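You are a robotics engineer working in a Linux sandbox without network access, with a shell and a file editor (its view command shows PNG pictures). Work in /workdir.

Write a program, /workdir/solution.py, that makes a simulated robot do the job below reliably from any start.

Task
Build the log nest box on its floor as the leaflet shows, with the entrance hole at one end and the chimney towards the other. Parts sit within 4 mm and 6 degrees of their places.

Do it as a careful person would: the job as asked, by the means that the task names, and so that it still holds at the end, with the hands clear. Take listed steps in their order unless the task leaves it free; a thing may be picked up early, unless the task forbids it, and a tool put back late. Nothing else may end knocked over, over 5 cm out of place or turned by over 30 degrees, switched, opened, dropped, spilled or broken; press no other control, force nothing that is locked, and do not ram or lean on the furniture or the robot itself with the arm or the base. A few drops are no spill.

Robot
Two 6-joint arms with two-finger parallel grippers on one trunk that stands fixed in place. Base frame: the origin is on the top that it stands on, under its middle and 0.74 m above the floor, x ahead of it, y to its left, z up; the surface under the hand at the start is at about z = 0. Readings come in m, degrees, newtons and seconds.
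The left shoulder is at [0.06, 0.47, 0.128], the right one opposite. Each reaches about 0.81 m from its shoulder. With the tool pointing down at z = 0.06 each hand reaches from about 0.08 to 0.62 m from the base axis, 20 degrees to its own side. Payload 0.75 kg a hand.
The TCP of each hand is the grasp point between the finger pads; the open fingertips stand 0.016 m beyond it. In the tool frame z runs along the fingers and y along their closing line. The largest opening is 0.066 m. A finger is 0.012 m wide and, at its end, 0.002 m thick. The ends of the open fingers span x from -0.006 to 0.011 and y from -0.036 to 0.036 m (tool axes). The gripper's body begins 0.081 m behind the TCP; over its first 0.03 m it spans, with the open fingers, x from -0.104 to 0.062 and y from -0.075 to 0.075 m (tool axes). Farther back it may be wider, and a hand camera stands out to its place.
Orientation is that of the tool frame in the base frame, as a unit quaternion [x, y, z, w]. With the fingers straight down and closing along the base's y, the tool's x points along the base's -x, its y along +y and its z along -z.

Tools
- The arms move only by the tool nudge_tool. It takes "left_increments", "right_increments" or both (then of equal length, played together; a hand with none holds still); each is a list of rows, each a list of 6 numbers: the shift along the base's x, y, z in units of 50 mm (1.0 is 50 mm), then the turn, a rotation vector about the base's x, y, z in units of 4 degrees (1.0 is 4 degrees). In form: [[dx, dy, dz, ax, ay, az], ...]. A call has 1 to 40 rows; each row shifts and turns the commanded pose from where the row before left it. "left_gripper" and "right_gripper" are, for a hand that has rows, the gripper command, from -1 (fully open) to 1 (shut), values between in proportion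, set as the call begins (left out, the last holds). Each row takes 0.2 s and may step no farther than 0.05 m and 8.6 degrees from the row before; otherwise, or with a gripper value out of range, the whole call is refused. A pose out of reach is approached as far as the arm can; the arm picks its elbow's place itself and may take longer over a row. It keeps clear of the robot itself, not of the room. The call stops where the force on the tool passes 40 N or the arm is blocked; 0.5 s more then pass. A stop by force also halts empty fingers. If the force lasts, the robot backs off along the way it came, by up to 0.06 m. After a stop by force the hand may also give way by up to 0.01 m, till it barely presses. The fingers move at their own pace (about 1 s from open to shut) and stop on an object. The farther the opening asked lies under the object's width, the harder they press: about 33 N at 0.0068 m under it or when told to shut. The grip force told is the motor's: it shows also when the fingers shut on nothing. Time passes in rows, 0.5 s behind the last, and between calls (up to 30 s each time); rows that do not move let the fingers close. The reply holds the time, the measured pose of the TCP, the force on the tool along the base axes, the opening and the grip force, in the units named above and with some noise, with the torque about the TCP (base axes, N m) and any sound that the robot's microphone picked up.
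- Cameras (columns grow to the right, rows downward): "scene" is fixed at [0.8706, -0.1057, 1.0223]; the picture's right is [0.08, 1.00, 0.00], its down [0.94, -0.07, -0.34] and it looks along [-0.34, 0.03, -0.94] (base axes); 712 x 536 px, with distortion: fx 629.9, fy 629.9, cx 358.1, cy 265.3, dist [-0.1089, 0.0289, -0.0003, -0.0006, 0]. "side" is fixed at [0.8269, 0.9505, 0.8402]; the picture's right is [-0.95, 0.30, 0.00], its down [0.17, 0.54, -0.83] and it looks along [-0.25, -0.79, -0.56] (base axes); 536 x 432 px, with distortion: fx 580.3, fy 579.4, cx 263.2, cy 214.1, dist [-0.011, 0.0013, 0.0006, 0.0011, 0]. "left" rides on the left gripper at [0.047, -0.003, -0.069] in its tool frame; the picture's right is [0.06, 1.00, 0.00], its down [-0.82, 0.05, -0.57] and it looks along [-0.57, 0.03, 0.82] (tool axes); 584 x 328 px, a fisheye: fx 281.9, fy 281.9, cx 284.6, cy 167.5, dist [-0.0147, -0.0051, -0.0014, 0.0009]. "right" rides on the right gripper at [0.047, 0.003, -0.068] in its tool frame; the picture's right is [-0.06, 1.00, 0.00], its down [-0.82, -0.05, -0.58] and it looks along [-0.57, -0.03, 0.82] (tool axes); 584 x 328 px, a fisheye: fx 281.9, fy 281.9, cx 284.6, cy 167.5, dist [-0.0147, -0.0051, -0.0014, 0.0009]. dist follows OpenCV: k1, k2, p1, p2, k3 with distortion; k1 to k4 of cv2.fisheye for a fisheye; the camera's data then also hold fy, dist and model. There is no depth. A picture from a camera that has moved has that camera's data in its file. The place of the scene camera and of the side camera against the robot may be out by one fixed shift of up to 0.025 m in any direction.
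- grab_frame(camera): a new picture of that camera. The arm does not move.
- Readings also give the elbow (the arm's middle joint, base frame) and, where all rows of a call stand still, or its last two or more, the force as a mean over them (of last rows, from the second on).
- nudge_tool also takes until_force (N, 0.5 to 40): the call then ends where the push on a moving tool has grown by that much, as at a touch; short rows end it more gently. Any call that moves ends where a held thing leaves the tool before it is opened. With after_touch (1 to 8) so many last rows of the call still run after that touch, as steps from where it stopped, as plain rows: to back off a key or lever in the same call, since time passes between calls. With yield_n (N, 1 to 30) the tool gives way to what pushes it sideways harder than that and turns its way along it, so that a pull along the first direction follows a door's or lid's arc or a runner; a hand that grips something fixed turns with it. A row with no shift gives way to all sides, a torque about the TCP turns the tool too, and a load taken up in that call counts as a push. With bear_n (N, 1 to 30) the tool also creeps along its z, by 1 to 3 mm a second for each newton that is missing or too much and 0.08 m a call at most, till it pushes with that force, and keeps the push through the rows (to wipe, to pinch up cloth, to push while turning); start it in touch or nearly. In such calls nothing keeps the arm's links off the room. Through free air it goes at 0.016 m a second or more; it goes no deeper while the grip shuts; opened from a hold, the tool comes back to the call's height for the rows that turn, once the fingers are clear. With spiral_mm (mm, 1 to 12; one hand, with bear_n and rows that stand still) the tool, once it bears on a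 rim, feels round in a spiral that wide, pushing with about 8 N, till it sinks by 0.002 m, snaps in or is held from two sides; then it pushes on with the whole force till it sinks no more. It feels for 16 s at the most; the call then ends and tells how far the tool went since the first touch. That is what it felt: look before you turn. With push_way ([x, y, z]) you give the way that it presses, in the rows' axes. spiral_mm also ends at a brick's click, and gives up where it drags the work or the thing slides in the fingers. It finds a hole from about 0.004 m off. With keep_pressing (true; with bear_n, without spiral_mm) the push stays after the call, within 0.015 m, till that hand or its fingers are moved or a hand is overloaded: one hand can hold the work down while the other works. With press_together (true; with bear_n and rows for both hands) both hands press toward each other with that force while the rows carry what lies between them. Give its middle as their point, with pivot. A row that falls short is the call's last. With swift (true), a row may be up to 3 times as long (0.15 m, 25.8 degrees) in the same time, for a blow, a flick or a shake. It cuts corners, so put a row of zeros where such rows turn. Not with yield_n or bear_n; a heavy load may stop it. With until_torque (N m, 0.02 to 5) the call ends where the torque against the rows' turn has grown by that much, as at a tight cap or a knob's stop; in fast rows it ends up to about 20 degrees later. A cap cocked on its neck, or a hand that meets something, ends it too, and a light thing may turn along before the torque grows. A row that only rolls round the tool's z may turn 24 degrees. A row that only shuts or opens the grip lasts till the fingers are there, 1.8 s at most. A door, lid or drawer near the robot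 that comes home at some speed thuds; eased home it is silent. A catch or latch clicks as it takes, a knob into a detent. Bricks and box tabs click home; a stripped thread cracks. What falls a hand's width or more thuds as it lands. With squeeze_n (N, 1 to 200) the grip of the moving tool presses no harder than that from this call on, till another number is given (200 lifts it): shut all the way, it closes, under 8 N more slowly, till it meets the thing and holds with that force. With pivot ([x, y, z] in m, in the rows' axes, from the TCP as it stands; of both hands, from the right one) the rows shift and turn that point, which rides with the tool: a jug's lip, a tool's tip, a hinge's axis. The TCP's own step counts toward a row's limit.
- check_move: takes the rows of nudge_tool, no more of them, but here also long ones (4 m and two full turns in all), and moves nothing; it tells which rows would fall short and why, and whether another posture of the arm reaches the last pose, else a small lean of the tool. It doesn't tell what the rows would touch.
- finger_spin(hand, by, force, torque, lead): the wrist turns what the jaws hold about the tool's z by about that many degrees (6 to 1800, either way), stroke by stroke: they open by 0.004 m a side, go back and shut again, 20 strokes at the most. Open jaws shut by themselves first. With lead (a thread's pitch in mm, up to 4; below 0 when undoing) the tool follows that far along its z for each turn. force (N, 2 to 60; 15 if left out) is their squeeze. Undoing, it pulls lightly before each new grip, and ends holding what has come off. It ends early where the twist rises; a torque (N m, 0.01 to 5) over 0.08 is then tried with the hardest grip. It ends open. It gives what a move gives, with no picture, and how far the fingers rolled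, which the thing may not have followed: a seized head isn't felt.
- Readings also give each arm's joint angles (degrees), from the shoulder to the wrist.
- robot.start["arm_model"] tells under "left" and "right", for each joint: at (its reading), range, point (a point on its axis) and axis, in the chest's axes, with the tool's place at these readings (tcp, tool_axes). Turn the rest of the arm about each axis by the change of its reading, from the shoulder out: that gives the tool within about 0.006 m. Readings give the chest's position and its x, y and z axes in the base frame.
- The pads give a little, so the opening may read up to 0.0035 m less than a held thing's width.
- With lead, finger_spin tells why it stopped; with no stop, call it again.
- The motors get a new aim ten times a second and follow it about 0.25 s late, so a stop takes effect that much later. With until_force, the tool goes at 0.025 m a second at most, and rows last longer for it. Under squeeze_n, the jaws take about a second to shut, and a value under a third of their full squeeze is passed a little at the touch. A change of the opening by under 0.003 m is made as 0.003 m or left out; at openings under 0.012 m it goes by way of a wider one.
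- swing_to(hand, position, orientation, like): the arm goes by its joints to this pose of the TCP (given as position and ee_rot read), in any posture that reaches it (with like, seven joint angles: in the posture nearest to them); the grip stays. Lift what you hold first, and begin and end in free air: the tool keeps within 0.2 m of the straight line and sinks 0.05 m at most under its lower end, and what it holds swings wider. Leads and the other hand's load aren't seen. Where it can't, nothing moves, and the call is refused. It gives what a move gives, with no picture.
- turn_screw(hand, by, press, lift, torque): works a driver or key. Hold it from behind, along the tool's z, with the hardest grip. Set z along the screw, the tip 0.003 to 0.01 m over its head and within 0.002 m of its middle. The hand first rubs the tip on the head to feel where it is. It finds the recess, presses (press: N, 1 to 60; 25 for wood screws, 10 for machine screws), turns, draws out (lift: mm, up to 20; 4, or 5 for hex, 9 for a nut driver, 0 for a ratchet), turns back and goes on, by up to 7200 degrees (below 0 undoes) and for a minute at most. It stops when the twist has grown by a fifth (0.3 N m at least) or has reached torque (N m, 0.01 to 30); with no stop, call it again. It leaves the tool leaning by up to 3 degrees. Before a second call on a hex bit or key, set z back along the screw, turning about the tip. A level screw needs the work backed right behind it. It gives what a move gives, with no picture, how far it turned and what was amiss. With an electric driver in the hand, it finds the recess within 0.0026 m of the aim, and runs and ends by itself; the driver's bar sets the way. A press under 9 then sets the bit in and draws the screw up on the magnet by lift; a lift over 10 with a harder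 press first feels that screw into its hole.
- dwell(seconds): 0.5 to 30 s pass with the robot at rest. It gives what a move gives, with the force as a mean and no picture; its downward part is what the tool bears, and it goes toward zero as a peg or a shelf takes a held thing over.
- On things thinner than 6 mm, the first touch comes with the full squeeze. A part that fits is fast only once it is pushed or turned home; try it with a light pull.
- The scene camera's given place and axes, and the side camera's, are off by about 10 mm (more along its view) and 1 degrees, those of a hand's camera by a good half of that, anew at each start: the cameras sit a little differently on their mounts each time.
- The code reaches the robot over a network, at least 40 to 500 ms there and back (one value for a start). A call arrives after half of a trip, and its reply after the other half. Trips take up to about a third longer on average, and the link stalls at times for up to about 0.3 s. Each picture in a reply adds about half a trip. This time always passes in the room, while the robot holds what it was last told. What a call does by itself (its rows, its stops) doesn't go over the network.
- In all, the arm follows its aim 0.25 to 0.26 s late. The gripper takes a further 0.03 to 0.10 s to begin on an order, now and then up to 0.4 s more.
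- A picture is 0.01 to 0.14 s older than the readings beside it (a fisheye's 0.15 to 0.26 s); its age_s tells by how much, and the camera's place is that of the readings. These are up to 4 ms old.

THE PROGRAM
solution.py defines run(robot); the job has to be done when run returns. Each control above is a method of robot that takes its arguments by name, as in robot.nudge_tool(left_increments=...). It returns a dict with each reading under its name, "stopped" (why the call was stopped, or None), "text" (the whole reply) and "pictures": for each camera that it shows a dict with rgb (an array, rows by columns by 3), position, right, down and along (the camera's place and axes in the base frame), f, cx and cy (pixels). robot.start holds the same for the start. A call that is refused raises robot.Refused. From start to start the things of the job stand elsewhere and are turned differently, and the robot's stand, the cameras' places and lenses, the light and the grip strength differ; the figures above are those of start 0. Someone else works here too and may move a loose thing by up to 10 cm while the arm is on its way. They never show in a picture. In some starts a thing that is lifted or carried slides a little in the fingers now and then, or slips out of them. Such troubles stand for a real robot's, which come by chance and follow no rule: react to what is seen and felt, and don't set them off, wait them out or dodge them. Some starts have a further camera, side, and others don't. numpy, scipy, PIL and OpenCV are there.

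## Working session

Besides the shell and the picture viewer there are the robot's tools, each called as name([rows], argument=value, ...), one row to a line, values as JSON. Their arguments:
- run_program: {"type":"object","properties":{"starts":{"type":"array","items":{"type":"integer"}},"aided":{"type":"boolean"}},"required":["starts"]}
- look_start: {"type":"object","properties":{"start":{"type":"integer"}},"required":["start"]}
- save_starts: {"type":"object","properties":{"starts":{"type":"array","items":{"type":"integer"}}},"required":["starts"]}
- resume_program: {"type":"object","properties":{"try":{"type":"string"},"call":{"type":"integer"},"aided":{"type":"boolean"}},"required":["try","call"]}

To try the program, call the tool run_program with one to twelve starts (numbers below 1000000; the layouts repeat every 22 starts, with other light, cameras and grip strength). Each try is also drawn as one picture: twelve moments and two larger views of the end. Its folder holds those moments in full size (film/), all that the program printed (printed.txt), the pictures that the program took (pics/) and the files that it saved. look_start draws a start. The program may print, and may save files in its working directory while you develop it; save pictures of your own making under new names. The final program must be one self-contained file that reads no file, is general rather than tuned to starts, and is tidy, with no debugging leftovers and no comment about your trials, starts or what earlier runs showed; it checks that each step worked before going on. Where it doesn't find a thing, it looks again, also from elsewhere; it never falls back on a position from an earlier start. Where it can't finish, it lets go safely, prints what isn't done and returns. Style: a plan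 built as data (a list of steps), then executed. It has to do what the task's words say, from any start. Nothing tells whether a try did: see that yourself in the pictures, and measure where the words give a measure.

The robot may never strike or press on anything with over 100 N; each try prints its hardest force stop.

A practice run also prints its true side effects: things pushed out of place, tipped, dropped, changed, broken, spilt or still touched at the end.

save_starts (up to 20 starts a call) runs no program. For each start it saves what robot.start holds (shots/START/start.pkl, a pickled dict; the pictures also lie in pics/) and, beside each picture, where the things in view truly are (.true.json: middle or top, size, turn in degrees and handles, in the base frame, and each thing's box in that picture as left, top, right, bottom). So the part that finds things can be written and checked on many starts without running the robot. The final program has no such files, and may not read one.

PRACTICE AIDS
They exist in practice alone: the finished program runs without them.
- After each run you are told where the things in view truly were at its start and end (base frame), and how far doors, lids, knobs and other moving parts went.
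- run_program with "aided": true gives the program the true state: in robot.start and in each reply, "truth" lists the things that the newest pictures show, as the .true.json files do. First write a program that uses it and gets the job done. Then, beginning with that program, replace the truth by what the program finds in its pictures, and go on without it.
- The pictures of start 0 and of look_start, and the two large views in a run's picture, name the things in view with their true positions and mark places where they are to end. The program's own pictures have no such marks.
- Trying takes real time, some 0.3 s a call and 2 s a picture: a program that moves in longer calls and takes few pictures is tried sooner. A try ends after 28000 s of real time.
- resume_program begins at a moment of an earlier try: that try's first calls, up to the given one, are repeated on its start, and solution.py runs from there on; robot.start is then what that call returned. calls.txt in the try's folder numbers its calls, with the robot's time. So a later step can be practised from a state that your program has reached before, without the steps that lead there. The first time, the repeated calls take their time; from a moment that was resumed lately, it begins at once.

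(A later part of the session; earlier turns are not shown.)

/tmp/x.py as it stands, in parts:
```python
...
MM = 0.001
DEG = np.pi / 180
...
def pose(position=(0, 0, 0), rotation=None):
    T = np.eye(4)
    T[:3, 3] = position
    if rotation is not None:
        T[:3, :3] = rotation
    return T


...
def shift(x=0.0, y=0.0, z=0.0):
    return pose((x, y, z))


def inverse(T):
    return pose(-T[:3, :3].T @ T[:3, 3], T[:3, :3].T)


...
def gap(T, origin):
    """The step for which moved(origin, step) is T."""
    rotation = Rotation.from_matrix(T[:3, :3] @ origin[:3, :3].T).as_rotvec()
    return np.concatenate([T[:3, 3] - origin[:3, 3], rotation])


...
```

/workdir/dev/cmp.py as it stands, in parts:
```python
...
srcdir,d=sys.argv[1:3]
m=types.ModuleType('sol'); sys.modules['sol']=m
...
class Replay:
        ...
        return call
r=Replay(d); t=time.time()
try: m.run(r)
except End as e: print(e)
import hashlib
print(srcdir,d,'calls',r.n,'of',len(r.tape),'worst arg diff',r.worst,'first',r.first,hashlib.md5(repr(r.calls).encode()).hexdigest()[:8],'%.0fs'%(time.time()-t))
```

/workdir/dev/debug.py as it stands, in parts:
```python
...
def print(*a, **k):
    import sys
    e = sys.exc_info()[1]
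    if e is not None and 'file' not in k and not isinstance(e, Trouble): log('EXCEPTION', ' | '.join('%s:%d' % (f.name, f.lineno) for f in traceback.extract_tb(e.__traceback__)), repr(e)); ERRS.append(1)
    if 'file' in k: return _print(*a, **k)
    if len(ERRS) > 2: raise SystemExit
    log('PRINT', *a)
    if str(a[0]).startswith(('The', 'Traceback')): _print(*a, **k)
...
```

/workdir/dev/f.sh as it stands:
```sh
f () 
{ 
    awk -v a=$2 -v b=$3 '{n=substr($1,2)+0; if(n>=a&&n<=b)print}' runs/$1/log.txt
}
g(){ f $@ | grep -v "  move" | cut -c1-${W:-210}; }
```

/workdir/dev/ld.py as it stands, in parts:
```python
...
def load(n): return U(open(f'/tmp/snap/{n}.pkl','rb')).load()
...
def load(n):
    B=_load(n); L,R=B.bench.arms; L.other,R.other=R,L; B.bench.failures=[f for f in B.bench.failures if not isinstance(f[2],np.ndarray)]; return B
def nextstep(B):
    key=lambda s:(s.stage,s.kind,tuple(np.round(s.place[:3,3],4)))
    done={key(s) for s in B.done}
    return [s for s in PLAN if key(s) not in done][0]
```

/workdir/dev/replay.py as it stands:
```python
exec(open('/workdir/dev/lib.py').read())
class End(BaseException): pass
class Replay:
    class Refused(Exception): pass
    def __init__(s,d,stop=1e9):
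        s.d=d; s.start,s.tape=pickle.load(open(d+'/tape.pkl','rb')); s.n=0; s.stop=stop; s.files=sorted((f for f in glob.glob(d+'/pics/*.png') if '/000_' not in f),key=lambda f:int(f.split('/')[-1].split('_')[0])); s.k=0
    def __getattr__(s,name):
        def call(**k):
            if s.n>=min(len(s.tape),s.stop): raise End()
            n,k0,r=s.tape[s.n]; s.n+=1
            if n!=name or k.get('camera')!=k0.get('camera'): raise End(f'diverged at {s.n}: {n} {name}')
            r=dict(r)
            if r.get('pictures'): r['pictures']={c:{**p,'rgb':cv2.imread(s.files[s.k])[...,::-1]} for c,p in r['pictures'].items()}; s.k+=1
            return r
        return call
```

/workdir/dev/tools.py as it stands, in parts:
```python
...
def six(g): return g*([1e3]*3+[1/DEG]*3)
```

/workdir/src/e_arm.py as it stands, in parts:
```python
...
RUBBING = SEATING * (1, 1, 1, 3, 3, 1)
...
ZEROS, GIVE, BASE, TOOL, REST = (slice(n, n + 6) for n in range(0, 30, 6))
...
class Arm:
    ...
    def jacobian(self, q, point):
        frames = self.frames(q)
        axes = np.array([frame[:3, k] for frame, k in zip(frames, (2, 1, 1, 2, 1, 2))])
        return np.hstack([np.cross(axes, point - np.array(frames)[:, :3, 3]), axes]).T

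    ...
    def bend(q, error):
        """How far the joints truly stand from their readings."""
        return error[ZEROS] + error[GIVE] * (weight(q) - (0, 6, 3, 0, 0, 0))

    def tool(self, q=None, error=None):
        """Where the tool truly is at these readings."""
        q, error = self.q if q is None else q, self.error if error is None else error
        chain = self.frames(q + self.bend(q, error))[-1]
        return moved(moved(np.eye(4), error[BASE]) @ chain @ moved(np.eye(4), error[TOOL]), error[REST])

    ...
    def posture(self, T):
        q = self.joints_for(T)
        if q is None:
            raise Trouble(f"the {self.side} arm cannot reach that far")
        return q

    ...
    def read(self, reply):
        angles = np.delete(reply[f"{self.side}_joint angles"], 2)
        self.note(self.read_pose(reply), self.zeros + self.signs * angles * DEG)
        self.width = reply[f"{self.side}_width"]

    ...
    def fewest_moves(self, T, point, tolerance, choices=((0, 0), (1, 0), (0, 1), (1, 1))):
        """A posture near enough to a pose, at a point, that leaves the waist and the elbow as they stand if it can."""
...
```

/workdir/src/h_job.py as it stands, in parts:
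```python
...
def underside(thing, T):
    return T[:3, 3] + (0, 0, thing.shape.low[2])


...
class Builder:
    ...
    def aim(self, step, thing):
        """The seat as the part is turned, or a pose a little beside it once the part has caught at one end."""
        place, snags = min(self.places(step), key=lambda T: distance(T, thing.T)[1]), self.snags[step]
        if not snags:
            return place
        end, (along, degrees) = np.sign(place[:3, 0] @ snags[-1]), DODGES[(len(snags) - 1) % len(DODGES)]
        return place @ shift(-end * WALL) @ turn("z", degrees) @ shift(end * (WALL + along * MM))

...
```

```bash
cd /workdir; export OMP_NUM_THREADS=1 OPENBLAS_NUM_THREADS=1; (python3 dev/cmp.py src runs/022_start126 > /tmp/c1 2>&1 &  python3 dev/cmp.py src runs/022_start127 > /tmp/c2 2>&1; wait); cat /tmp/c1 /tmp/c2; grep -a "truth\|misfit\|> centre\|> set_in\|> take\|DONE\|step" runs/022_start130/log.txt | cut -c1-150 | head -150
```

```text
Stage 11: the fingers met something on their way to the chimney.
Stage 11: the left arm cannot reach that far.
The nest box is built. No part is seen more than 2.1 mm beside its place.
src runs/022_start126 calls 704 of 705 worst arg diff 0 first None 08e70e77 207s
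Stage 9: the ridge pole is not where it was.
The nest box is built. No part is seen more than 2.5 mm beside its place.
src runs/022_start127 calls 654 of 655 worst arg diff 0 first None e7c60c25 229s
[26 100s] > take right log  
[36 120s] > set_in right log 
[51 148s] misfit log [-0.7  0.   2.5] dz -3.2
[51 148s] misfit log [-0.7  0.   2.5] dz -3.2
[68 174s] misfit log [-0.6  0.6  1. ] dz -3.0
[76 182s] misfit log [-1.7  0.9  5.8] dz -0.9
[76 182s] misfit log [-1.7  0.9  5.8] dz -0.9
[84 191s] misfit log [-0.5 -0.2  1.8] dz -1.2
[84 191s] > centre right log 
[84 191s] misfit log [-0.2 -0.3  1.8] dz -1.2
[90 197s] > take right log  
[98 217s] > set_in right log 
[111 234s] misfit log [-0.4  0.8  3.6] dz -0.0
[111 234s] misfit log [-0.4  0.8  3.6] dz -0.0
[119 243s] misfit log [-0.2 -0.5 -0.4] dz -0.2
[119 243s] > centre right log 
[119 243s] misfit log [ 0.3 -0.9 -0.4] dz -0.2
[125 249s] > take right log  
[134 267s] > set_in right log 
[147 288s] misfit log [-0.1 -0.6  0.3] dz -0.1
[147 288s] > centre right log 
[147 288s] misfit log [ 0.  -0.5  0.3] dz -0.1
[153 294s] > take right log  
[161 311s] > set_in right log 
[175 335s] misfit log [-0.8  0.6  0.5] dz -0.2
[175 335s] > centre right log 
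[175 335s] misfit log [-0.9  0.8  0.4] dz -0.0
[179 340s] misfit log [-0.3  0.3  0.5] dz -0.5
[185 346s] > take right log  
[193 363s] > set_in right log 
[206 384s] misfit log [ 0.7 -0.3  0.3] dz -0.3
[206 384s] > centre right log 
[206 384s] misfit log [ 1.1 -0.2  0.3] dz -0.2
[214 401s] > take right log  
[223 419s] > set_in right log 
[236 436s] misfit log [0.9 0.  0.4] dz 2.0
[236 436s] > centre right log 
[236 436s] misfit log [1.1 0.1 0.4] dz 2.0
[242 442s] > take right log  
[250 459s] > set_in right log 
[263 480s] misfit log [0.9 1.  3.7] dz 0.4
[263 480s] misfit log [0.9 1.  3.7] dz 0.4
[267 485s] misfit log [1.2 1.  0.2] dz 0.7
[267 485s] > centre right log 
[267 485s] misfit log [1.4 1.9 0.2] dz 0.7
[271 489s] misfit log [1.5 1.8 0.1] dz 0.2
[275 494s] misfit log [0.2 0.4 0.1] dz 0.5
[281 500s] > take left log  
[289 522s] > set_in left log 
[302 544s] misfit log [ 0.3  0.5 -0.2] dz -0.8
[302 544s] > centre left log 
[302 544s] misfit log [ 0.3  0.4 -0.2] dz -0.8
[308 551s] > take right log  
[317 570s] > set_in right log 
[330 589s] misfit log [-0.8  1.5  0.1] dz 0.4
[330 589s] > centre right log 
[330 589s] misfit log [-0.8  1.6  0.1] dz 0.4
[334 594s] misfit log [-0.4  0.9 -0.1] dz -0.1
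[340 600s] > take right log  
[348 617s] > set_in right log 
[362 638s] misfit log [-0.7 -0.   0.8] dz 1.2
[362 638s] > centre right log 
[362 638s] misfit log [-0.5 -0.4  0.8] dz 1.2
[368 645s] > take right log  
[376 662s] > set_in right log 
[388 678s] misfit log [ 0.3 -0.2  0.1] dz -0.0
[388 678s] > centre right log 
[388 678s] misfit log [-0.1 -0.4  0.1] dz -0.0
[394 684s] > take right log  
[402 701s] > set_in right log 
[415 720s] misfit log [1.3 1.5 4.1] dz -0.6
[415 720s] misfit log [1.3 1.5 4.1] dz -0.6
[419 724s] misfit log [0.8 0.9 0.2] dz -0.2
[419 724s] > centre right log 
[419 724s] misfit log [1.1 0.9 0.2] dz -0.2
[423 728s] misfit log [1.5 1.6 0.1] dz -0.2
[427 733s] misfit log [1.2 0.8 0.1] dz -0.2
[437 744s] > take left entrance gable  
[446 761s] > set_in left entrance gable 
[460 782s] misfit entrance gable [-1.3  0.1  1.2] dz 1.8
[460 782s] > centre left entrance gable 
[460 782s] misfit entrance gable [-1.2  0.2  1.2] dz 1.8
[464 786s] misfit entrance gable [-0.5  0.8  0.9] dz 1.4
[470 792s] > take right plain gable  
[481 821s] > take left plain gable  
[494 848s] > set_in left plain gable 
[507 870s] misfit plain gable [-0.4 -1.8  4.4] dz -0.1
[507 870s] misfit plain gable [-0.4 -1.8  4.4] dz -0.1
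[514 879s] misfit plain gable [ 0.4  1.1 -1.2] dz 0.6
[514 879s] > centre left plain gable 
[514 879s] misfit plain gable [ 1.1  1.4 -1.4] dz 0.1
[518 883s] misfit plain gable [ 0.5  1.  -1.4] dz 0.4
[524 890s] > take left ridge pole  
[536 922s] > take right ridge pole  
[552 956s] > set_in right ridge pole 
[566 985s] misfit ridge pole [-0.2 -0.5 -3.3] dz -0.1
[570 990s] misfit ridge pole [-1.  -0.3  0.6] dz 0.1
[570 990s] > centre right ridge pole 
[570 990s] misfit ridge pole [-0.3  0.2 -0.1] dz 0.7
[576 998s] > take left roof  
[589 1033s] > take right roof  
[602 1064s] > set_in right roof 
[616 1094s] misfit roof [-0.1 -1.1  0.6] dz -0.6
[616 1094s] > centre right roof 
[616 1094s] misfit roof [-0.5 -1.2  0.6] dz -0.6
[620 1099s] misfit roof [-0.6 -1.3  0.6] dz -0.6
[624 1105s] misfit roof [-0.7 -0.9  0.2] dz 0.1
[630 1112s] > take left chimney  
[639 1131s] > set_in left chimney 
[653 1162s] misfit chimney [-1.5 -0.6  3.2] dz 3.0
[653 1162s] misfit chimney [-1.5 -0.6  3.2] dz 3.0
[657 1168s] misfit chimney [ 8.1  4.6 -8.5] dz 1.1
[661 1174s] misfit chimney [6.  4.7 0.8] dz 1.2
[661 1174s] > centre left chimney 
[661 1174s] misfit chimney [5.9 4.7 0.8] dz 1.2
[665 1180s] misfit chimney [2.8 1.4 2.7] dz 0.9
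[669 1186s] misfit chimney [ 1.5 -0.1  1.8] dz 1.3
[674 1194s] misfit chimney [ 2.4  0.2 -0.9] dz -0.2
[677 1210s] misfit log [-2.2  0.   0. ] dz -0.0
[677 1210s] misfit log [-0.3 -2.1  0. ] dz 0.0
[677 1210s] misfit entrance gable [-2.   0.1  0. ] dz -0.0
[677 1210s] misfit ridge pole [ 0.2 -2.   0. ] dz 0.0
[677 1210s] misfit roof [ 0.2 -2.8  0. ] dz -0.0
[677 1210s] misfit chimney [ 0.2 -2.4  0. ] dz 0.0
```

```bash
cd /workdir; . dev/f.sh; W=230 f 022_start130 639 678; sed -n 80,200p dev/debug.py; ls runs/022_start130 runs/022_start130/ov | tail -30
```

```text
[639 1131s] look  l 160/183 d[-0.1 -0.  -0.   0.   0.  -0. ] load 105/128 g[-0.2 -0.   0.3  0.2 -0.1 -0.1] floor 0/0 0.1s
[639 1131s] > set_in left chimney 
[639 1131s] > watch left  
[641 1145s]   move r 3 [-43.  -16.9  33.8 140.   -1.1 173.1] err [-0.16 -0.22  0.32  0.48  0.29 -0.27]
[642 1150s]   move l 2 [-33.7   0.8 -37.8   0.5  39.5   1.7] err [ 0.17  0.75 -1.06 -0.07  0.73  0.04]
[645 1150s] look  +S l 296/334 d[-0.3 -1.7  0.5 -0.1  0.   0.3] load 141/160 g[-0.   0.   0.1 -0.4 -0.1 -0. ] r 323/391 d[-0.1 -1.  -0.5 -0.  -0.1  0.1] floor 6/7 POOR leaflet 71/144 w0.18 2.2s
[646 1155s]   move l 1 [ 0.   1.8  0.  -0.1  1.4  0.1] err [-0.03 -0.2   0.44 -0.33 -0.29  0.14]
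[649 1155s] look  +S l 327/371 d[-0.3 -0.8 -0.2 -0.  -0.   0.1] load 141/169 g[-0.   0.   0.  -0.1 -0.  -0.1] r 320/394 d[ 0.2 -0.6  0.   0.   0.   0. ] floor 8/8 MOVED leaflet [ 1.5 14.4  0.   0.  -0.  -0.1] 2.4s
[650 1162s]   move l 2 [0.  1.1 0.  0.5 0.6 0.7] err [ 0.06 -0.63 -0.09 -0.61 -0.49  0.27]
[650 1162s] LOWER chimney [ 0.4  0.3 15.3  0.2  1.7 10.2] -> [-0.1  0.4 10.1 -0.2  0.3  5.7]
[653 1162s] look  +S l 325/358 d[-0.   0.   0.4 -0.  -0.  -0.1] load 84/116 g[ 1.2  0.   1.1 -0.4  5.8  0. ] r 301/382 d[-0.1 -0.2 -0.4  0.  -0.  -0. ] floor 7/8 2.5s
[653 1162s] misfit chimney [-1.5 -0.6  3.2] dz 3.0
[653 1162s] misfit chimney [-1.5 -0.6  3.2] dz 3.0
[654 1168s]   move l 1 [ 0.  -0.   0.   2.3  4.9 -4.1] err [-0.15  0.16 -0.01 -0.61 -1.39  0.65]
[654 1168s] RUB chimney 1 True sank 10.5
[657 1168s] look  +S l 251/347 d[ 0.1 -0.  -0.9  0.1 -0.   0. ] load 87/125 g[-0.6 -0.  -0.1  0.8 -0.7  0.2] r 295/372 d[-0.2 -0.2 -0.2  0.   0.   0. ] floor 12/12 MOVED roof [-4.2  5.7  1.5 -1.9 -0.7 -0.6] MOVED log [-1.9  3.3 -0.2 -1.3 -0.5 -0.6] MOVED log [-2.2  2.1  1.9 -1.1 -0.5 -0.3] MOVED log [-2.   2.6  0.4 -1.1 -0.5 -0.3] MOVED log [-2.4  2.5  1.5 -1.3 -0.5 -0.6] MOVED log [-3.5  3.9  2.6 -1.4 -0.6 -0.4] MOVED ridge pole [-4.3  6.6  1.3 -1.7 -0.6 -0.6] MOVED entrance gable [-3.6  4.   2.  -1.7 -0.6 -0.6] MOVED plain gable [-3.1  4.3  0.6 -1.4 -0.6 -0.4] 2.4s
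[657 1168s] misfit chimney [ 8.1  4.6 -8.5] dz 1.1
[658 1174s]   move l 1 [0.  0.3 0.  0.5 0.3 1.7] err [-0.18 -0.41  0.81 -0.44 -1.4   0.24]
[658 1174s] LOWER chimney [ 0.1 -1.4  5.4 -0.1  1.4 -0.3] -> [-1.9 -0.   3.7 -2.   0.3 -2.6]
[661 1174s] look  +S l 353/397 d[-0.2 -0.3  0.1 -0.1 -0.  -0. ] load 109/137 g[-0.1 -0.  -0.1 -0.2 -0.3  0. ] r 303/352 d[-0.   0.1  0.3 -0.  -0.1  0. ] floor 11/12 2.2s
[661 1174s] misfit chimney [6.  4.7 0.8] dz 1.2
[661 1174s] > centre left chimney 
[661 1174s] misfit chimney [5.9 4.7 0.8] dz 1.2
[662 1180s]   move l 1 [ 0.   0.4  0.   0.5 -1.   0.1] err [-0.03  0.19 -0.99 -0.29  0.38  0.1 ]
[665 1180s] look  +S l 338/381 d[-0.   0.  -0.1 -0.  -0.  -0. ] load 106/138 g[-0.2  0.  -0.4 -0.1 -1.5 -0. ] r 295/356 d[-0.1 -0.1  0.1 -0.  -0.  -0. ] floor 10/10 2.7s
[665 1180s] misfit chimney [2.8 1.4 2.7] dz 0.9
[666 1186s]   move l 1 [ 0.   0.5  0.  -0.1 -0.6  0.3] err [ 0.02 -0.26 -0.12 -0.01  0.32 -0.27]
[669 1186s] look  +S l 336/380 d[-0.   0.   0.1  0.  -0.  -0. ] load 103/138 g[ 0.1  0.   0.2 -0.1  0.9 -0.1] r 313/382 d[ 0.  -0.1  0.  -0.  -0.  -0. ] floor 10/10 2.6s
[669 1186s] misfit chimney [ 1.5 -0.1  1.8] dz 1.3
[669 1186s] > let_go left
[670 1192s]   opening l 35.5 -> 35.8
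[671 1194s]   move l 1 [ 0.  -4.4  0.  -0.4 -2.7 -1.4] err [-0.02  0.78 -2.09  0.14  1.04 -0.07]
[674 1194s] look  +S l 310/342 d[ 0.1  0.  -0.1  0.   0.  -0. ] r 325/392 d[-0.1  0.  -0.  -0.  -0.  -0. ] floor 9/10 2.1s
[674 1194s] misfit chimney [ 2.4  0.2 -0.9] dz -0.2
[674 1194s] === END True cpu 26
[675 1194s] glance scene
[675 1194s] > park left
[676 1205s]   move l 1 [ 90.4 -50.6  59.7  23.6  18.8 139.1] err [-0.04 -0.33  0.04 -0.09 -0.12 -0.13]
[676 1205s] > park right
[677 1210s]   move r 1 [-59.2 -11.9 -19.6 -92.5  29.7 -65.7] err [ 0.22 -0.09 -0.36 -0.01  0.23  0.15]
[677 1210s] misfit log [-2.2  0.   0. ] dz -0.0
[677 1210s] misfit log [-0.3 -2.1  0. ] dz 0.0
[677 1210s] misfit entrance gable [-2.   0.1  0. ] dz -0.0
[677 1210s] misfit ridge pole [ 0.2 -2.   0. ] dz 0.0
[677 1210s] misfit roof [ 0.2 -2.8  0. ] dz -0.0
[677 1210s] misfit chimney [ 0.2 -2.4  0. ] dz 0.0
[677 1210s] PRINT The nest box is built. No part is seen more than 2.8 mm beside its place.
    BUILDER = self; _init(self, robot)
Builder.__init__ = init
_open = Arm.set_opening
def set_opening(self, opening, **k):
    _open(self, opening, **k); log('  opening', self.side[0], '%.1f -> %.1f' % (opening * 1e3, self.width * 1e3))
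Arm.set_opening = set_opening
_lower = Builder.lower
def lower(self, arm, T, *r, **k):
    if r: return _lower(self, arm, T, *r)
    offs = lambda: np.array2string(((apply(arm.load.T, JOINTS) - apply(T, JOINTS)) @ T[:3, :3] * 1e3).ravel(), precision=1)
    a = offs(); _lower(self, arm, T, **k); log('LOWER', arm.load.kind, a, '->', offs())
Builder.lower = lower
_rub = Builder.rub
def rub(self, arm, T):
    n = SPY.n; z = arm.load.T[2, 3]; r = _rub(self, arm, T); log('RUB', arm.load.kind, SPY.n - n, r or None, 'sank %.1f' % ((z - arm.load.T[2, 3]) * 1e3)); return r
Builder.rub = rub
_carry = Builder.carry_out
def carry_out(self, step):
    log('=== STEP', step.stage, step.kind, step.place[:3, 3] * 1e3); t = time.process_time()
    try: _carry(self, step)
    except Trouble as e: log('TROUBLE', e); raise
    log('=== END', step in self.done, 'cpu %.0f' % (time.process_time() - t))
    if SPY.truth and step in self.done:
        SPY.grab_frame(camera='scene'); report(self.bench, self.done[step])
    pickle.dump((SPY.start, SPY.tape), open('tape.pkl', 'wb'))
Builder.carry_out = carry_out
_print, ERRS = print, []
def print(*a, **k):
    import sys
    e = sys.exc_info()[1]
    if e is not None and 'file' not in k and not isinstance(e, Trouble): log('EXCEPTION', ' | '.join('%s:%d' % (f.name, f.lineno) for f in traceback.extract_tb(e.__traceback__)), repr(e)); ERRS.append(1)
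    if 'file' in k: return _print(*a, **k)
    if len(ERRS) > 2: raise SystemExit
    log('PRINT', *a)
    if str(a[0]).startswith(('The', 'Traceback')): _print(*a, **k)
_examine = Bench.examine
def examine(self, thing):
    T = thing.T; r = _examine(self, thing); log('examine', thing.kind, r, six(gap(thing.T, T)), 'at', thing.middle * 1e3, 'zz', thing.T[2, :3] * 10); return r
Bench.examine = examine
_tell = Bench.tell_apart
def tell_apart(self, thing, views):
    e = dict(self.evidence); k = thing.kind; T = thing.T; _tell(self, thing, views)
    if e != self.evidence: log('evidence', k, {m: round(float(v), 2) for m, v in self.evidence.items()}, 'FLIP' * bool(k != thing.kind or distance(T, thing.T)[1] > 90))
Bench.tell_apart = tell_apart
START = int(os.getcwd().split('start')[-1]) if 'start' in os.getcwd() else 0
DICE, DROPS = np.random.default_rng(START), []
_travel = Bench.travel
def travel(self, arm, goal, opening=None, make_room=True):
    if 500000 <= START < 600000 and arm.load and len(DROPS) < 5 and DICE.random() < .2:
        way = self.way(arm, goal, opening)
        if way and self.apart(arm, goal) > .035:
            way = [arm.q] + way; k = int(np.argmax([np.abs(b - a)[[0, 2, 5]].sum() for a, b in zip(way, way[1:])]))
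            arm.move(*way[1:k + 1], way[k] + DICE.uniform(.1, 1) * (way[k + 1] - way[k]))
            DROPS.append(1); log('HOOK DROP', arm.load.kind, arm.load.middle * 1e3)
            arm.set_opening(min(arm.thickness + .012, FULL_WIDTH)); arm.set_opening(0); raise Trouble('hook drop')
    return _travel(self, arm, goal, opening, make_room)
Bench.travel = travel
_run = run
def run(robot):
    global SPY
    SPY = Spy(robot)
    try: _run(SPY); SPY.grab_frame(camera='scene'); report(BUILDER.bench)
    except SystemExit: _print('exceptions')
    except Exception: print(traceback.format_exc()[-900:]); log(traceback.format_exc())
    pickle.dump((robot.start, SPY.tape), open('tape.pkl', 'wb'))
0566_53.jpg
0570_54.jpg
0575_55.jpg
0576_g.jpg
0578_57.jpg
0581_58.jpg
0586_59.jpg
0589_60.jpg
0592_61.jpg
0595_62.jpg
0602_63.jpg
0608_64.jpg
0612_65.jpg
0616_66.jpg
0620_67.jpg
0624_68.jpg
0629_69.jpg
0630_g.jpg
0632_71.jpg
0634_72.jpg
0639_73.jpg
0645_74.jpg
0649_75.jpg
0653_76.jpg
0657_77.jpg
0661_78.jpg
0665_79.jpg
0669_80.jpg
0674_81.jpg
0675_g.jpg
```

```bash
cd /workdir; cat dev/snap.py; cat dev/ld.py; cat dev/ov.py; export OMP_NUM_THREADS=1 OPENBLAS_NUM_THREADS=1; python3 dev/ov.py runs/022_start130 649 653 657 661
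```

```text
# snap.py RUNDIR n1 n2 ... : replay the run's own solution.py and pickle the builder at these calls -> /tmp/snap/RUN_n.pkl
exec(open('/workdir/dev/replay.py').read())
import os, shutil, types, copy
d=os.path.abspath(sys.argv[1]); name=os.path.basename(d); stops=list(map(int,sys.argv[2:]))
w='/tmp/rp_'+name; shutil.rmtree(w,ignore_errors=True); os.makedirs(w); os.makedirs('/tmp/snap',exist_ok=True); os.chdir(w)
m=types.ModuleType('solution'); sys.modules['solution']=m
src=d+'/solution.py' if os.path.exists(d+'/solution.py') else '/workdir/solution.py'
exec(compile(open(src).read(),'solution.py','exec'),m.__dict__)
class P(pickle.Pickler):
    def persistent_id(s,o): return 'robot' if isinstance(o,m.Spy) else None
log0=m.log; seen=set()
def log(*a):
    log0(*a); n=m.SPY.n
    if n in stops and n not in seen and a[0] in('look','glance'):
        seen.add(n); P(open(f'/tmp/snap/{name}_{n}.pkl','wb')).dump(m.BUILDER); print('saved',n,flush=True)
        if n==max(stops): os._exit(0)
m.log=log
try: m.run(Replay(d))
except End as e: print('end',e)
import sys,types,pickle,glob,time
m=types.ModuleType('solution'); sys.modules['solution']=m
exec(compile(''.join(open(f).read() for f in sorted(glob.glob('/workdir/src/*.py')))+open('/workdir/dev/tools.py').read(),'solution.py','exec'),m.__dict__)
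globals().update({k:v for k,v in m.__dict__.items() if not k.startswith('__')})
np.set_printoptions(linewidth=220, suppress=True, precision=1)
class U(pickle.Unpickler):
    def persistent_load(s,p): return None
def load(n): return U(open(f'/tmp/snap/{n}.pkl','rb')).load()
_load=load
def load(n):
    B=_load(n); L,R=B.bench.arms; L.other,R.other=R,L; B.bench.failures=[f for f in B.bench.failures if not isinstance(f[2],np.ndarray)]; return B
def nextstep(B):
    key=lambda s:(s.stage,s.kind,tuple(np.round(s.place[:3,3],4)))
    done={key(s) for s in B.done}
    return [s for s in PLAN if key(s) not in done][0]
import sys,glob,cv2,numpy as np
d=sys.argv[1]; ims=[]; z=[a for a in sys.argv[2:] if a.startswith('z')]
for n in [a for a in sys.argv[2:] if not a.startswith('z')]:
    f=sorted(glob.glob(f'{d}/ov/{int(n):04d}_*'))[-1]; im=cv2.imread(f)
    for k in range(0,im.shape[1],584):
        t=im[:,k:k+584].copy()
        if z: t=cv2.resize(t,None,fx=1.5,fy=1.5,interpolation=cv2.INTER_CUBIC)
        cv2.putText(t,n,(5,20),0,.7,(0,255,255),2); ims.append(t)
nc=2 if z else 3
while len(ims)%nc: ims.append(ims[0]*0)
cv2.imwrite('v/a.png',np.vstack([np.hstack(ims[i:i+nc]) for i in range(0,len(ims),nc)]))
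```

View /workdir/v/a.png

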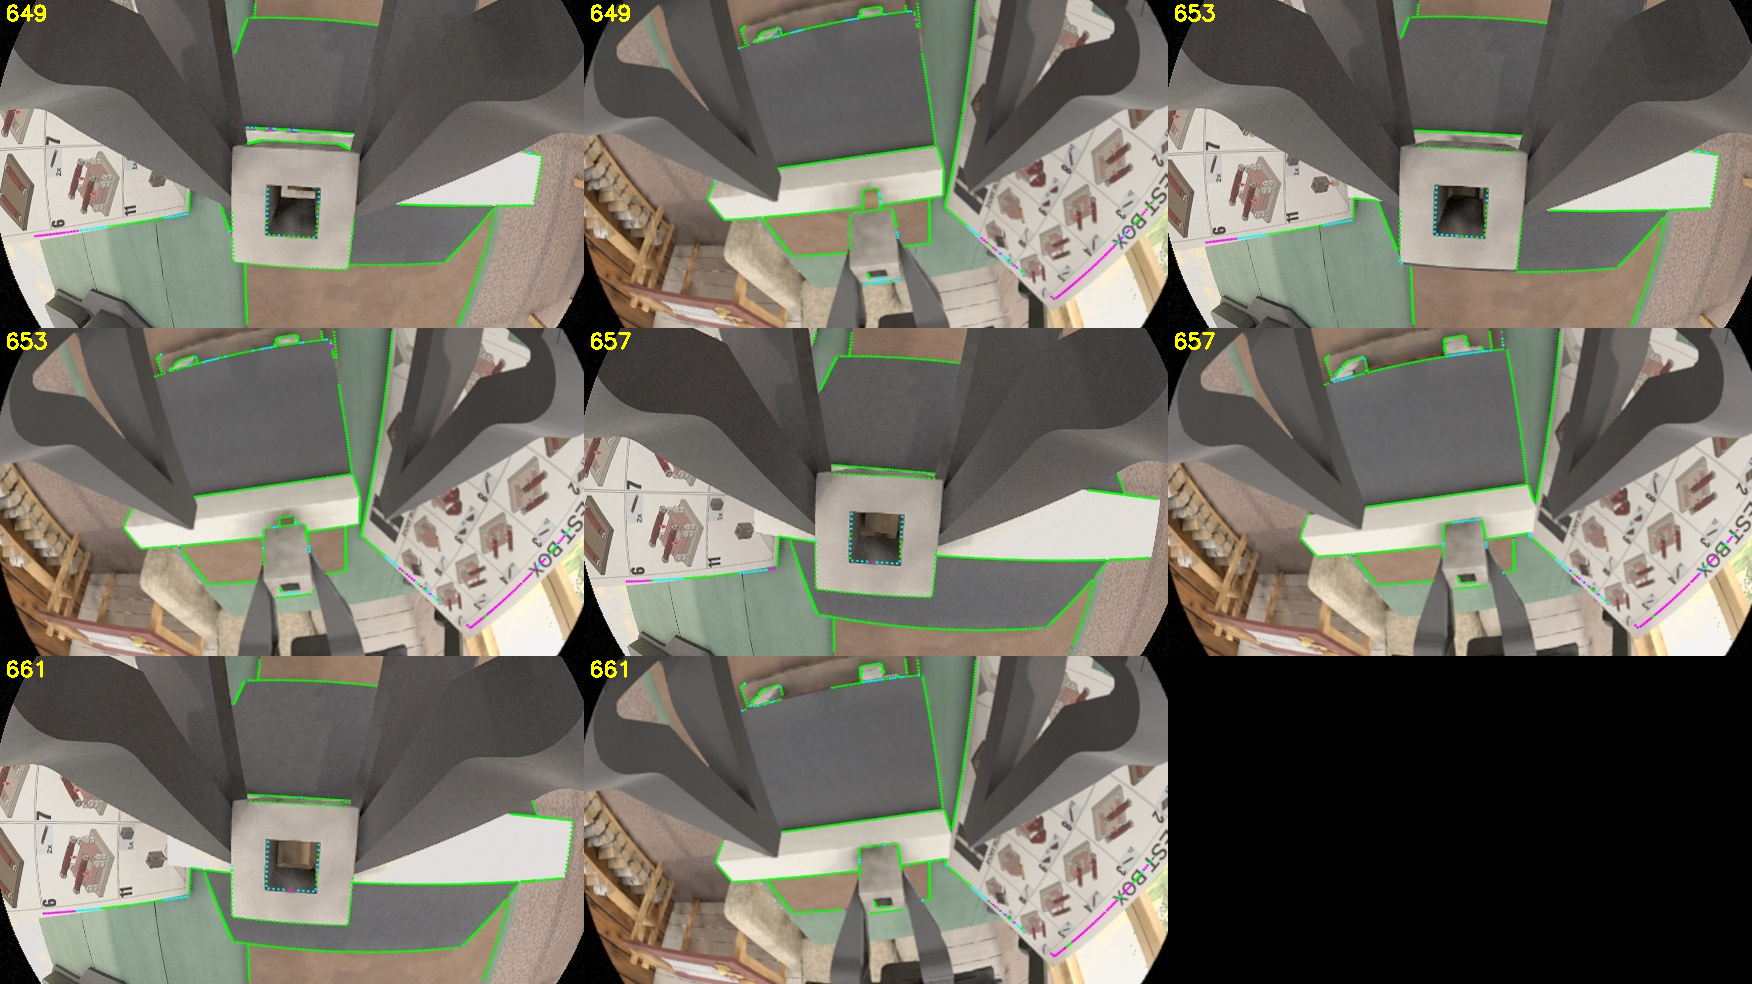

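```bash
cd /workdir; export OMP_NUM_THREADS=1 OPENBLAS_NUM_THREADS=1; ls runs/022_start130; python3 dev/snap.py runs/022_start130 649 653 657
```

```text
calls.txt
film
film.png
log.txt
ov
pics
printed.txt
solution.py
tape.pkl
saved 649
saved 653
saved 657
```

```bash
cd /workdir; export OMP_NUM_THREADS=1; cat > /tmp/t1.py <<'EOF'
exec(open('/workdir/dev/ld.py').read())
B=load('022_start130_653'); arm=B.bench.arms[0]; st=nextstep(B); th=arm.load
place=B.aim(st,th); goal=shift(z=11*MM)@place
print('q',arm.q/DEG,'load off',six(gap(th.T,goal)))
T=shift(z=-1.5*MM)@goal@inverse(arm.grip); pt=underside(th,goal)
ex=arm.posture(T); print('exact-q',(ex-arm.q)/DEG)
q=arm.fewest_moves(T,pt,RUBBING,[(0,0)]); print('chosen-q',(q-arm.q)/DEG)
L=arm.tool(q)@arm.grip; print('result',six(gap(L,goal)), (underside(th,L)-pt)*1e3)
print(np.round(arm.tool(),2))
EOF
python3 /tmp/t1.py
```

```text
q [ -50.    49.2   28.5  -25.2   70.2 -136.3] load off [ 0.8 -1.4  3.6 -7.6  0.1 -0.3]
exact-q [ -1.6  11.7 -24.6   7.2  16.8  -8. ]
chosen-q [ 0.   0.   0.   2.2  4.2 -3.7]
result [-4.1 10.8 -7.5 -3.2  3.1  1.2] [-4.1 10.8 -7.5]
[[ 0.  -1.   0.   0.4]
 [-0.7 -0.  -0.7 -0. ]
 [ 0.7 -0.  -0.7  0.2]
 [ 0.   0.   0.   1. ]]
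```

```bash
cd /workdir; export OMP_NUM_THREADS=1 OPENBLAS_NUM_THREADS=1; cat > dev/lin.py <<'EOF'
# replay; record each fewest_moves problem (arm state + args) for offline study
import sys,pickle,copy
src=open('/workdir/dev/cmp.py').read().replace('r=Replay(d); t=time.time()','''r=Replay(d); t=time.time()
REC=[]; _fm=m.Arm.fewest_moves
def fm(self,T,point,tol,*ch):
    q=_fm(self,T,point,tol,*ch)
    REC.append(dict(n=r.n,side=self.side,q=self.q.copy(),error=self.error.copy(),shoulder=self.shoulder,lengths=self.lengths,low=self.low,high=self.high,T=T,point=point,tol=tol,ch=ch,out=q,load=self.load and self.load.kind)); return q
m.Arm.fewest_moves=fm''')
exec(src)
pickle.dump(REC,open('/tmp/lin_'+d.split('/')[-1]+'.pkl','wb'))
EOF
(for s in 130 122 125 128 123; do python3 dev/lin.py dev/src022 runs/022_start$s; done > /tmp/c1 2>&1 & for s in 131 126 132 129 124; do python3 dev/lin.py dev/src022 runs/022_start$s; done > /tmp/c2 2>&1; wait); cat /tmp/c1 /tmp/c2
```

```text
Still running in the background as job /tmp/bash_jobs.1000/97604e03293e (pid 16187).
```

```bash
cd /workdir; export OMP_NUM_THREADS=1; cat /tmp/c1 /tmp/c2 | grep calls; cat > dev/lin2.py <<'EOF'
exec(open('/workdir/dev/ld.py').read())
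def mk(r):
    a=Arm.__new__(Arm); a.__dict__.update({k:r[k] for k in 'side q error shoulder lengths low high'.split()}); return a
def res(a,q,r):
    lever=inverse(r['T'])@pose(r['point']); return gap(a.tool(q)@lever,pose(r['point']))
def gn(a,r,free,start,n=4):
    q=start.copy(); lever=inverse(r['T'])@pose(r['point'])
    for _ in range(n):
        tip=a.tool(q)@lever; J=a.jacobian(q+a.bend(q,a.error),tip[:3,3]-a.error[BASE][:3])/r['tol'][:,None]
        q[free]+=np.linalg.lstsq(J[:,free],gap(pose(r['point']),tip)/r['tol'],rcond=None)[0]
    return q
if __name__=='__main__' or 1:
  for f in sorted(glob.glob('/tmp/lin_*.pkl')):
    R=pickle.load(open(f,'rb')); D=[]
    for r in R:
        a=mk(r); free=np.ones(6,bool); free[[0,2]]=(r['out']!=r['q'])[[0,2]]
        q=gn(a,r,free,r['out']); e0,e1=res(a,r['out'],r),res(a,q,r); d=np.linalg.norm((e0-e1)[:3])*1e3; D.append(d)
        if d>0.7: print('  ',r['n'],r['load'],'desc' if r['ch'] else 'poise',free[[0,2]],'old',six(e0),'new',six(e1),'dq',(q-r['q'])/DEG)
    print(f,len(R),np.percentile(D,[50,90,99,100]))
EOF
python3 dev/lin2.py
```

```text
dev/src022 runs/022_start130 calls 677 of 678 worst arg diff 0 first None abdc4726 230s
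dev/src022 runs/022_start122 calls 649 of 650 worst arg diff 0 first None 25358d59 219s
dev/src022 runs/022_start125 calls 649 of 650 worst arg diff 0 first None 8273f961 225s
dev/src022 runs/022_start128 calls 621 of 622 worst arg diff 0 first None 343ae53f 221s
dev/src022 runs/022_start123 calls 668 of 669 worst arg diff 0 first None 55b9dca3 243s
dev/src022 runs/022_start131 calls 795 of 796 worst arg diff 0 first None 5339b2cf 287s
dev/src022 runs/022_start126 calls 704 of 705 worst arg diff 0 first None 08e70e77 210s
dev/src022 runs/022_start132 calls 734 of 735 worst arg diff 0 first None e8702f17 263s
dev/src022 runs/022_start129 calls 645 of 646 worst arg diff 0 first None 7cce1dd5 247s
   523 ridge pole desc [False False] old [-0.6  0.9  0.4  1.   4.1  0.3] new [ 0.  -0.   0.   0.8  4.   0. ] dq [ 0.   0.1  0.   0.3  0.2 -0.8]
   527 ridge pole desc [False False] old [-0.6  1.2  0.5  0.4  4.8  0.4] new [ 0.4 -0.   0.1  0.2  4.6  0. ] dq [ 0.   0.8  0.  -0.2  0.1 -0.1]
   633 chimney desc [False False] old [-0.1  1.  -0.5 -2.1  0.1  0.2] new [-0.   0.1 -0.1 -2.3 -0.   0. ] dq [0.  1.  0.  0.2 0.7 1.3]
   637 chimney desc [False False] old [-0.1  1.7 -0.7 -2.9  1.   0.2] new [ 0.1  0.2 -0.1 -3.3  0.7 -0.1] dq [0.  0.3 0.  0.4 0.5 0.2]
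/tmp/lin_022_start122.pkl 190 [0.  0.1 1.2 1.6]
   466 entrance gable poise [False False] old [ 0.3  0.6 -0.1  2.2 -0.2  0.2] new [-0.  -0.1  0.   2.  -0.2  0. ] dq [0.  2.8 0.  1.1 0.8 1. ]
   467 entrance gable poise [False False] old [ 0.3  0.6 -0.1  2.2 -0.1  0.2] new [-0.  -0.1  0.   2.  -0.2  0. ] dq [ 0.   1.2  0.  -0.1 -0.   0.7]
   470 entrance gable poise [False False] old [ 0.3  0.8 -0.2  2.3  0.3  0.2] new [ 0.  -0.1  0.   2.1  0.2 -0. ] dq [ 0.   1.2  0.  -0.  -0.1  0.4]
   470 entrance gable desc [False False] old [ 0.4  0.9 -0.2  2.4  0.3  0.2] new [ 0.  -0.1  0.   2.2  0.3 -0. ] dq [ 0.   1.3  0.  -0.  -0.1  0.5]
   474 entrance gable desc [False False] old [ 0.3  0.8 -0.2  2.1  0.2  0.2] new [ 0.  -0.   0.   1.9  0.1 -0. ] dq [0.  0.1 0.  0.1 0.5 0.7]
   652 chimney desc [False False] old [-0.4  1.  -0.5 -0.9 -1.6  0.2] new [-0.1  0.  -0.1 -1.2 -1.7  0.2] dq [0.  1.  0.  0.3 1.  1.6]
/tmp/lin_022_start123.pkl 206 [0.  0.2 1.  1.2]
   629 chimney desc [False False] old [ 0.5  1.2 -0.3 -2.9 -0.5  0.4] new [-0.   0.2 -0.1 -3.2 -0.5  0.1] dq [0.  1.1 0.  0.3 0.7 0.4]
/tmp/lin_022_start125.pkl 199 [0.  0.1 0.6 1.2]
   665 chimney desc [False False] old [-2.6  4.8 -3.   0.  -0.9  0.3] new [-0.2  0.1 -0.1 -1.5 -1.7  0.3] dq [0.  0.9 0.  0.  0.3 1.7]
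   669 chimney desc [False False] old [-1.4  3.  -1.8 -0.6 -0.7  0.2] new [-0.   0.  -0.  -1.5 -1.3  0. ] dq [ 0.   1.2  0.  -0.3 -1.   1.2]
   692 chimney desc [False False] old [ 0.7  1.9 -0.8  3.6  0.3  0.6] new [ 0. -0.  0.  3.  0.  0.] dq [ 0.   0.4  0.  -0.8 -1.5  0.1]
/tmp/lin_022_start126.pkl 224 [0.  0.1 1.9 6.1]
   605 chimney desc [False False] old [-0.7  1.2 -0.6 -1.1 -2.   0.3] new [-0.2  0.1 -0.1 -1.4 -2.1  0.3] dq [0.  1.1 0.  0.3 0.7 1.4]
/tmp/lin_022_start128.pkl 183 [0.  0.1 0.2 1.3]
   543 ridge pole desc [False False] old [-0.5  0.5  0.2  0.2  3.8  0.2] new [ 0.  -0.   0.   0.2  3.6 -0. ] dq [0.  0.3 0.  0.8 0.5 0.2]
/tmp/lin_022_start129.pkl 186 [0.  0.2 0.6 0.8]
   64 log desc [False False] old [ 0.2 -0.7 -0.  -1.7  2.7 -0.1] new [ 0.   0.   0.  -1.4  2.7  0. ] dq [ 0.   0.1  0.  -0.9  0.7  0.5]
   65 log desc [False False] old [ 0.3 -0.6  0.  -2.   2.2 -0.1] new [ 0.   0.   0.  -1.8  2.2  0. ] dq [ 0.   0.   0.  -1.3  0.3  0.2]
   653 chimney desc [False False] old [-6.7 11.8 -7.4 -2.6  3.5  1.3] new [ 0.   0.  -0.  -6.2  0.6 -0. ] dq [ 0.   0.1  0.   0.8  1.1 -0.9]
   661 chimney desc [False False] old [-0.9  3.3 -1.6 -3.2  0.3  0.5] new [-0.   0.  -0.  -4.1 -0.3  0. ] dq [ 0.   0.4  0.  -0.2 -1.8  1.1]
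   665 chimney desc [False False] old [-0.3  1.4 -0.7 -2.4  0.   0.3] new [-0.   0.  -0.  -2.8 -0.2  0. ] dq [ 0.   0.5  0.  -0.4 -1.   0.7]
/tmp/lin_022_start130.pkl 214 [ 0.1  0.3  1.5 15.4]
   519 ridge pole desc [False False] old [0.2 0.5 1.1 3.4 4.  0.1] new [ 0.  -0.  -0.   3.2  4.1  0. ] dq [ 0.   0.7  0.   0.2 -0.1  0.9]
   520 ridge pole desc [False False] old [0.2 0.3 0.9 3.1 3.5 0.1] new [ 0.  -0.  -0.   2.9  3.6  0. ] dq [ 0.   0.7  0.  -0.4 -0.1  0.4]
   521 ridge pole desc [False False] old [0.2 0.4 1.  3.5 3.8 0.1] new [ 0.  -0.  -0.   3.3  3.9  0. ] dq [ 0.   0.6  0.   0.2 -0.3  0.4]
   522 ridge pole desc [False False] old [0.2 0.5 1.2 3.6 4.3 0.1] new [ 0.  -0.  -0.   3.4  4.4  0. ] dq [0.  0.5 0.  0.8 0.  0. ]
   523 ridge pole desc [False False] old [0.1 0.6 1.2 3.2 4.5 0.2] new [ 0.  -0.   0.   3.   4.6  0. ] dq [ 0.   0.5  0.   0.7  0.4 -0.2]
   524 ridge pole desc [False False] old [0.1 0.7 1.2 2.9 4.6 0.2] new [ 0.  -0.   0.   2.7  4.7  0. ] dq [0.  0.4 0.  0.1 0.5 0. ]
   525 ridge pole desc [False False] old [0.1 0.5 1.  2.8 4.2 0.2] new [ 0.  -0.   0.   2.7  4.2  0. ] dq [ 0.   0.5  0.  -0.3  0.2  0.3]
   526 ridge pole desc [False False] old [0.2 0.3 0.9 3.1 3.5 0.1] new [ 0.  -0.  -0.   3.   3.6  0. ] dq [ 0.   0.7  0.  -0.7 -0.5  0.7]
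   527 ridge pole desc [False False] old [0.2 0.3 0.9 3.2 3.5 0.1] new [ 0.  -0.  -0.   3.1  3.6  0. ] dq [ 0.   0.5  0.   0.2 -0.5  0.5]
   528 ridge pole desc [False False] old [0.2 0.4 1.1 3.7 3.9 0.1] new [ 0.  -0.  -0.   3.5  4.   0. ] dq [ 0.   0.4  0.   0.9 -0.5  0.4]
   564 ridge pole desc [False False] old [-1.   0.2 -0.1  1.5 -3.7  0.3] new [-0.  -0.  -0.   1.5 -4.   0. ] dq [ 0.   0.6  0.  -0.1 -0.   0.5]
   602 ridge pole desc [False False] old [-1.3  3.2  2.2  1.6  8.6  1.2] new [ 0.1 -0.   0.   1.1  8.3  0. ] dq [ 0.   0.4  0.   0.3 -0.3  0. ]
   635 ridge pole desc [False False] old [-0.4  1.2  0.6  0.4  5.1  0.5] new [ 0.  -0.   0.   0.3  5.   0. ] dq [ 0.   0.6  0.  -0.3 -0.1 -0.2]
/tmp/lin_022_start131.pkl 255 [0.  0.3 1.4 4.1]
   500 entrance gable desc [False False] old [ 0.2  0.7 -0.3  1.9  0.8  0.2] new [ 0.  -0.   0.   1.7  0.7 -0. ] dq [ 0.   0.1  0.  -0.1  0.3 -0.1]
   501 entrance gable desc [False False] old [ 0.1  0.7 -0.3  1.5  1.1  0.1] new [ 0.  -0.   0.   1.4  1.  -0. ] dq [ 0.   0.2  0.  -0.7  0.1  0.1]
   507 entrance gable desc [False False] old [ 0.3  0.9 -0.3  2.2  0.8  0.2] new [ 0.  -0.   0.   2.   0.7 -0. ] dq [ 0.  -0.2  0.   0.8  0.8 -0.6]
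   508 entrance gable desc [False False] old [ 0.1  1.  -0.4  2.   1.3  0.2] new [ 0.  -0.   0.   1.7  1.2 -0. ] dq [ 0.  -0.   0.   0.3  0.7 -0.5]
   509 entrance gable desc [False False] old [-0.   0.8 -0.4  1.5  1.6  0.1] new [ 0.  -0.   0.   1.2  1.5 -0. ] dq [ 0.   0.2  0.  -0.4  0.4 -0.2]
/tmp/lin_022_start132.pkl 233 [0.1 0.3 0.9 1.1]
```

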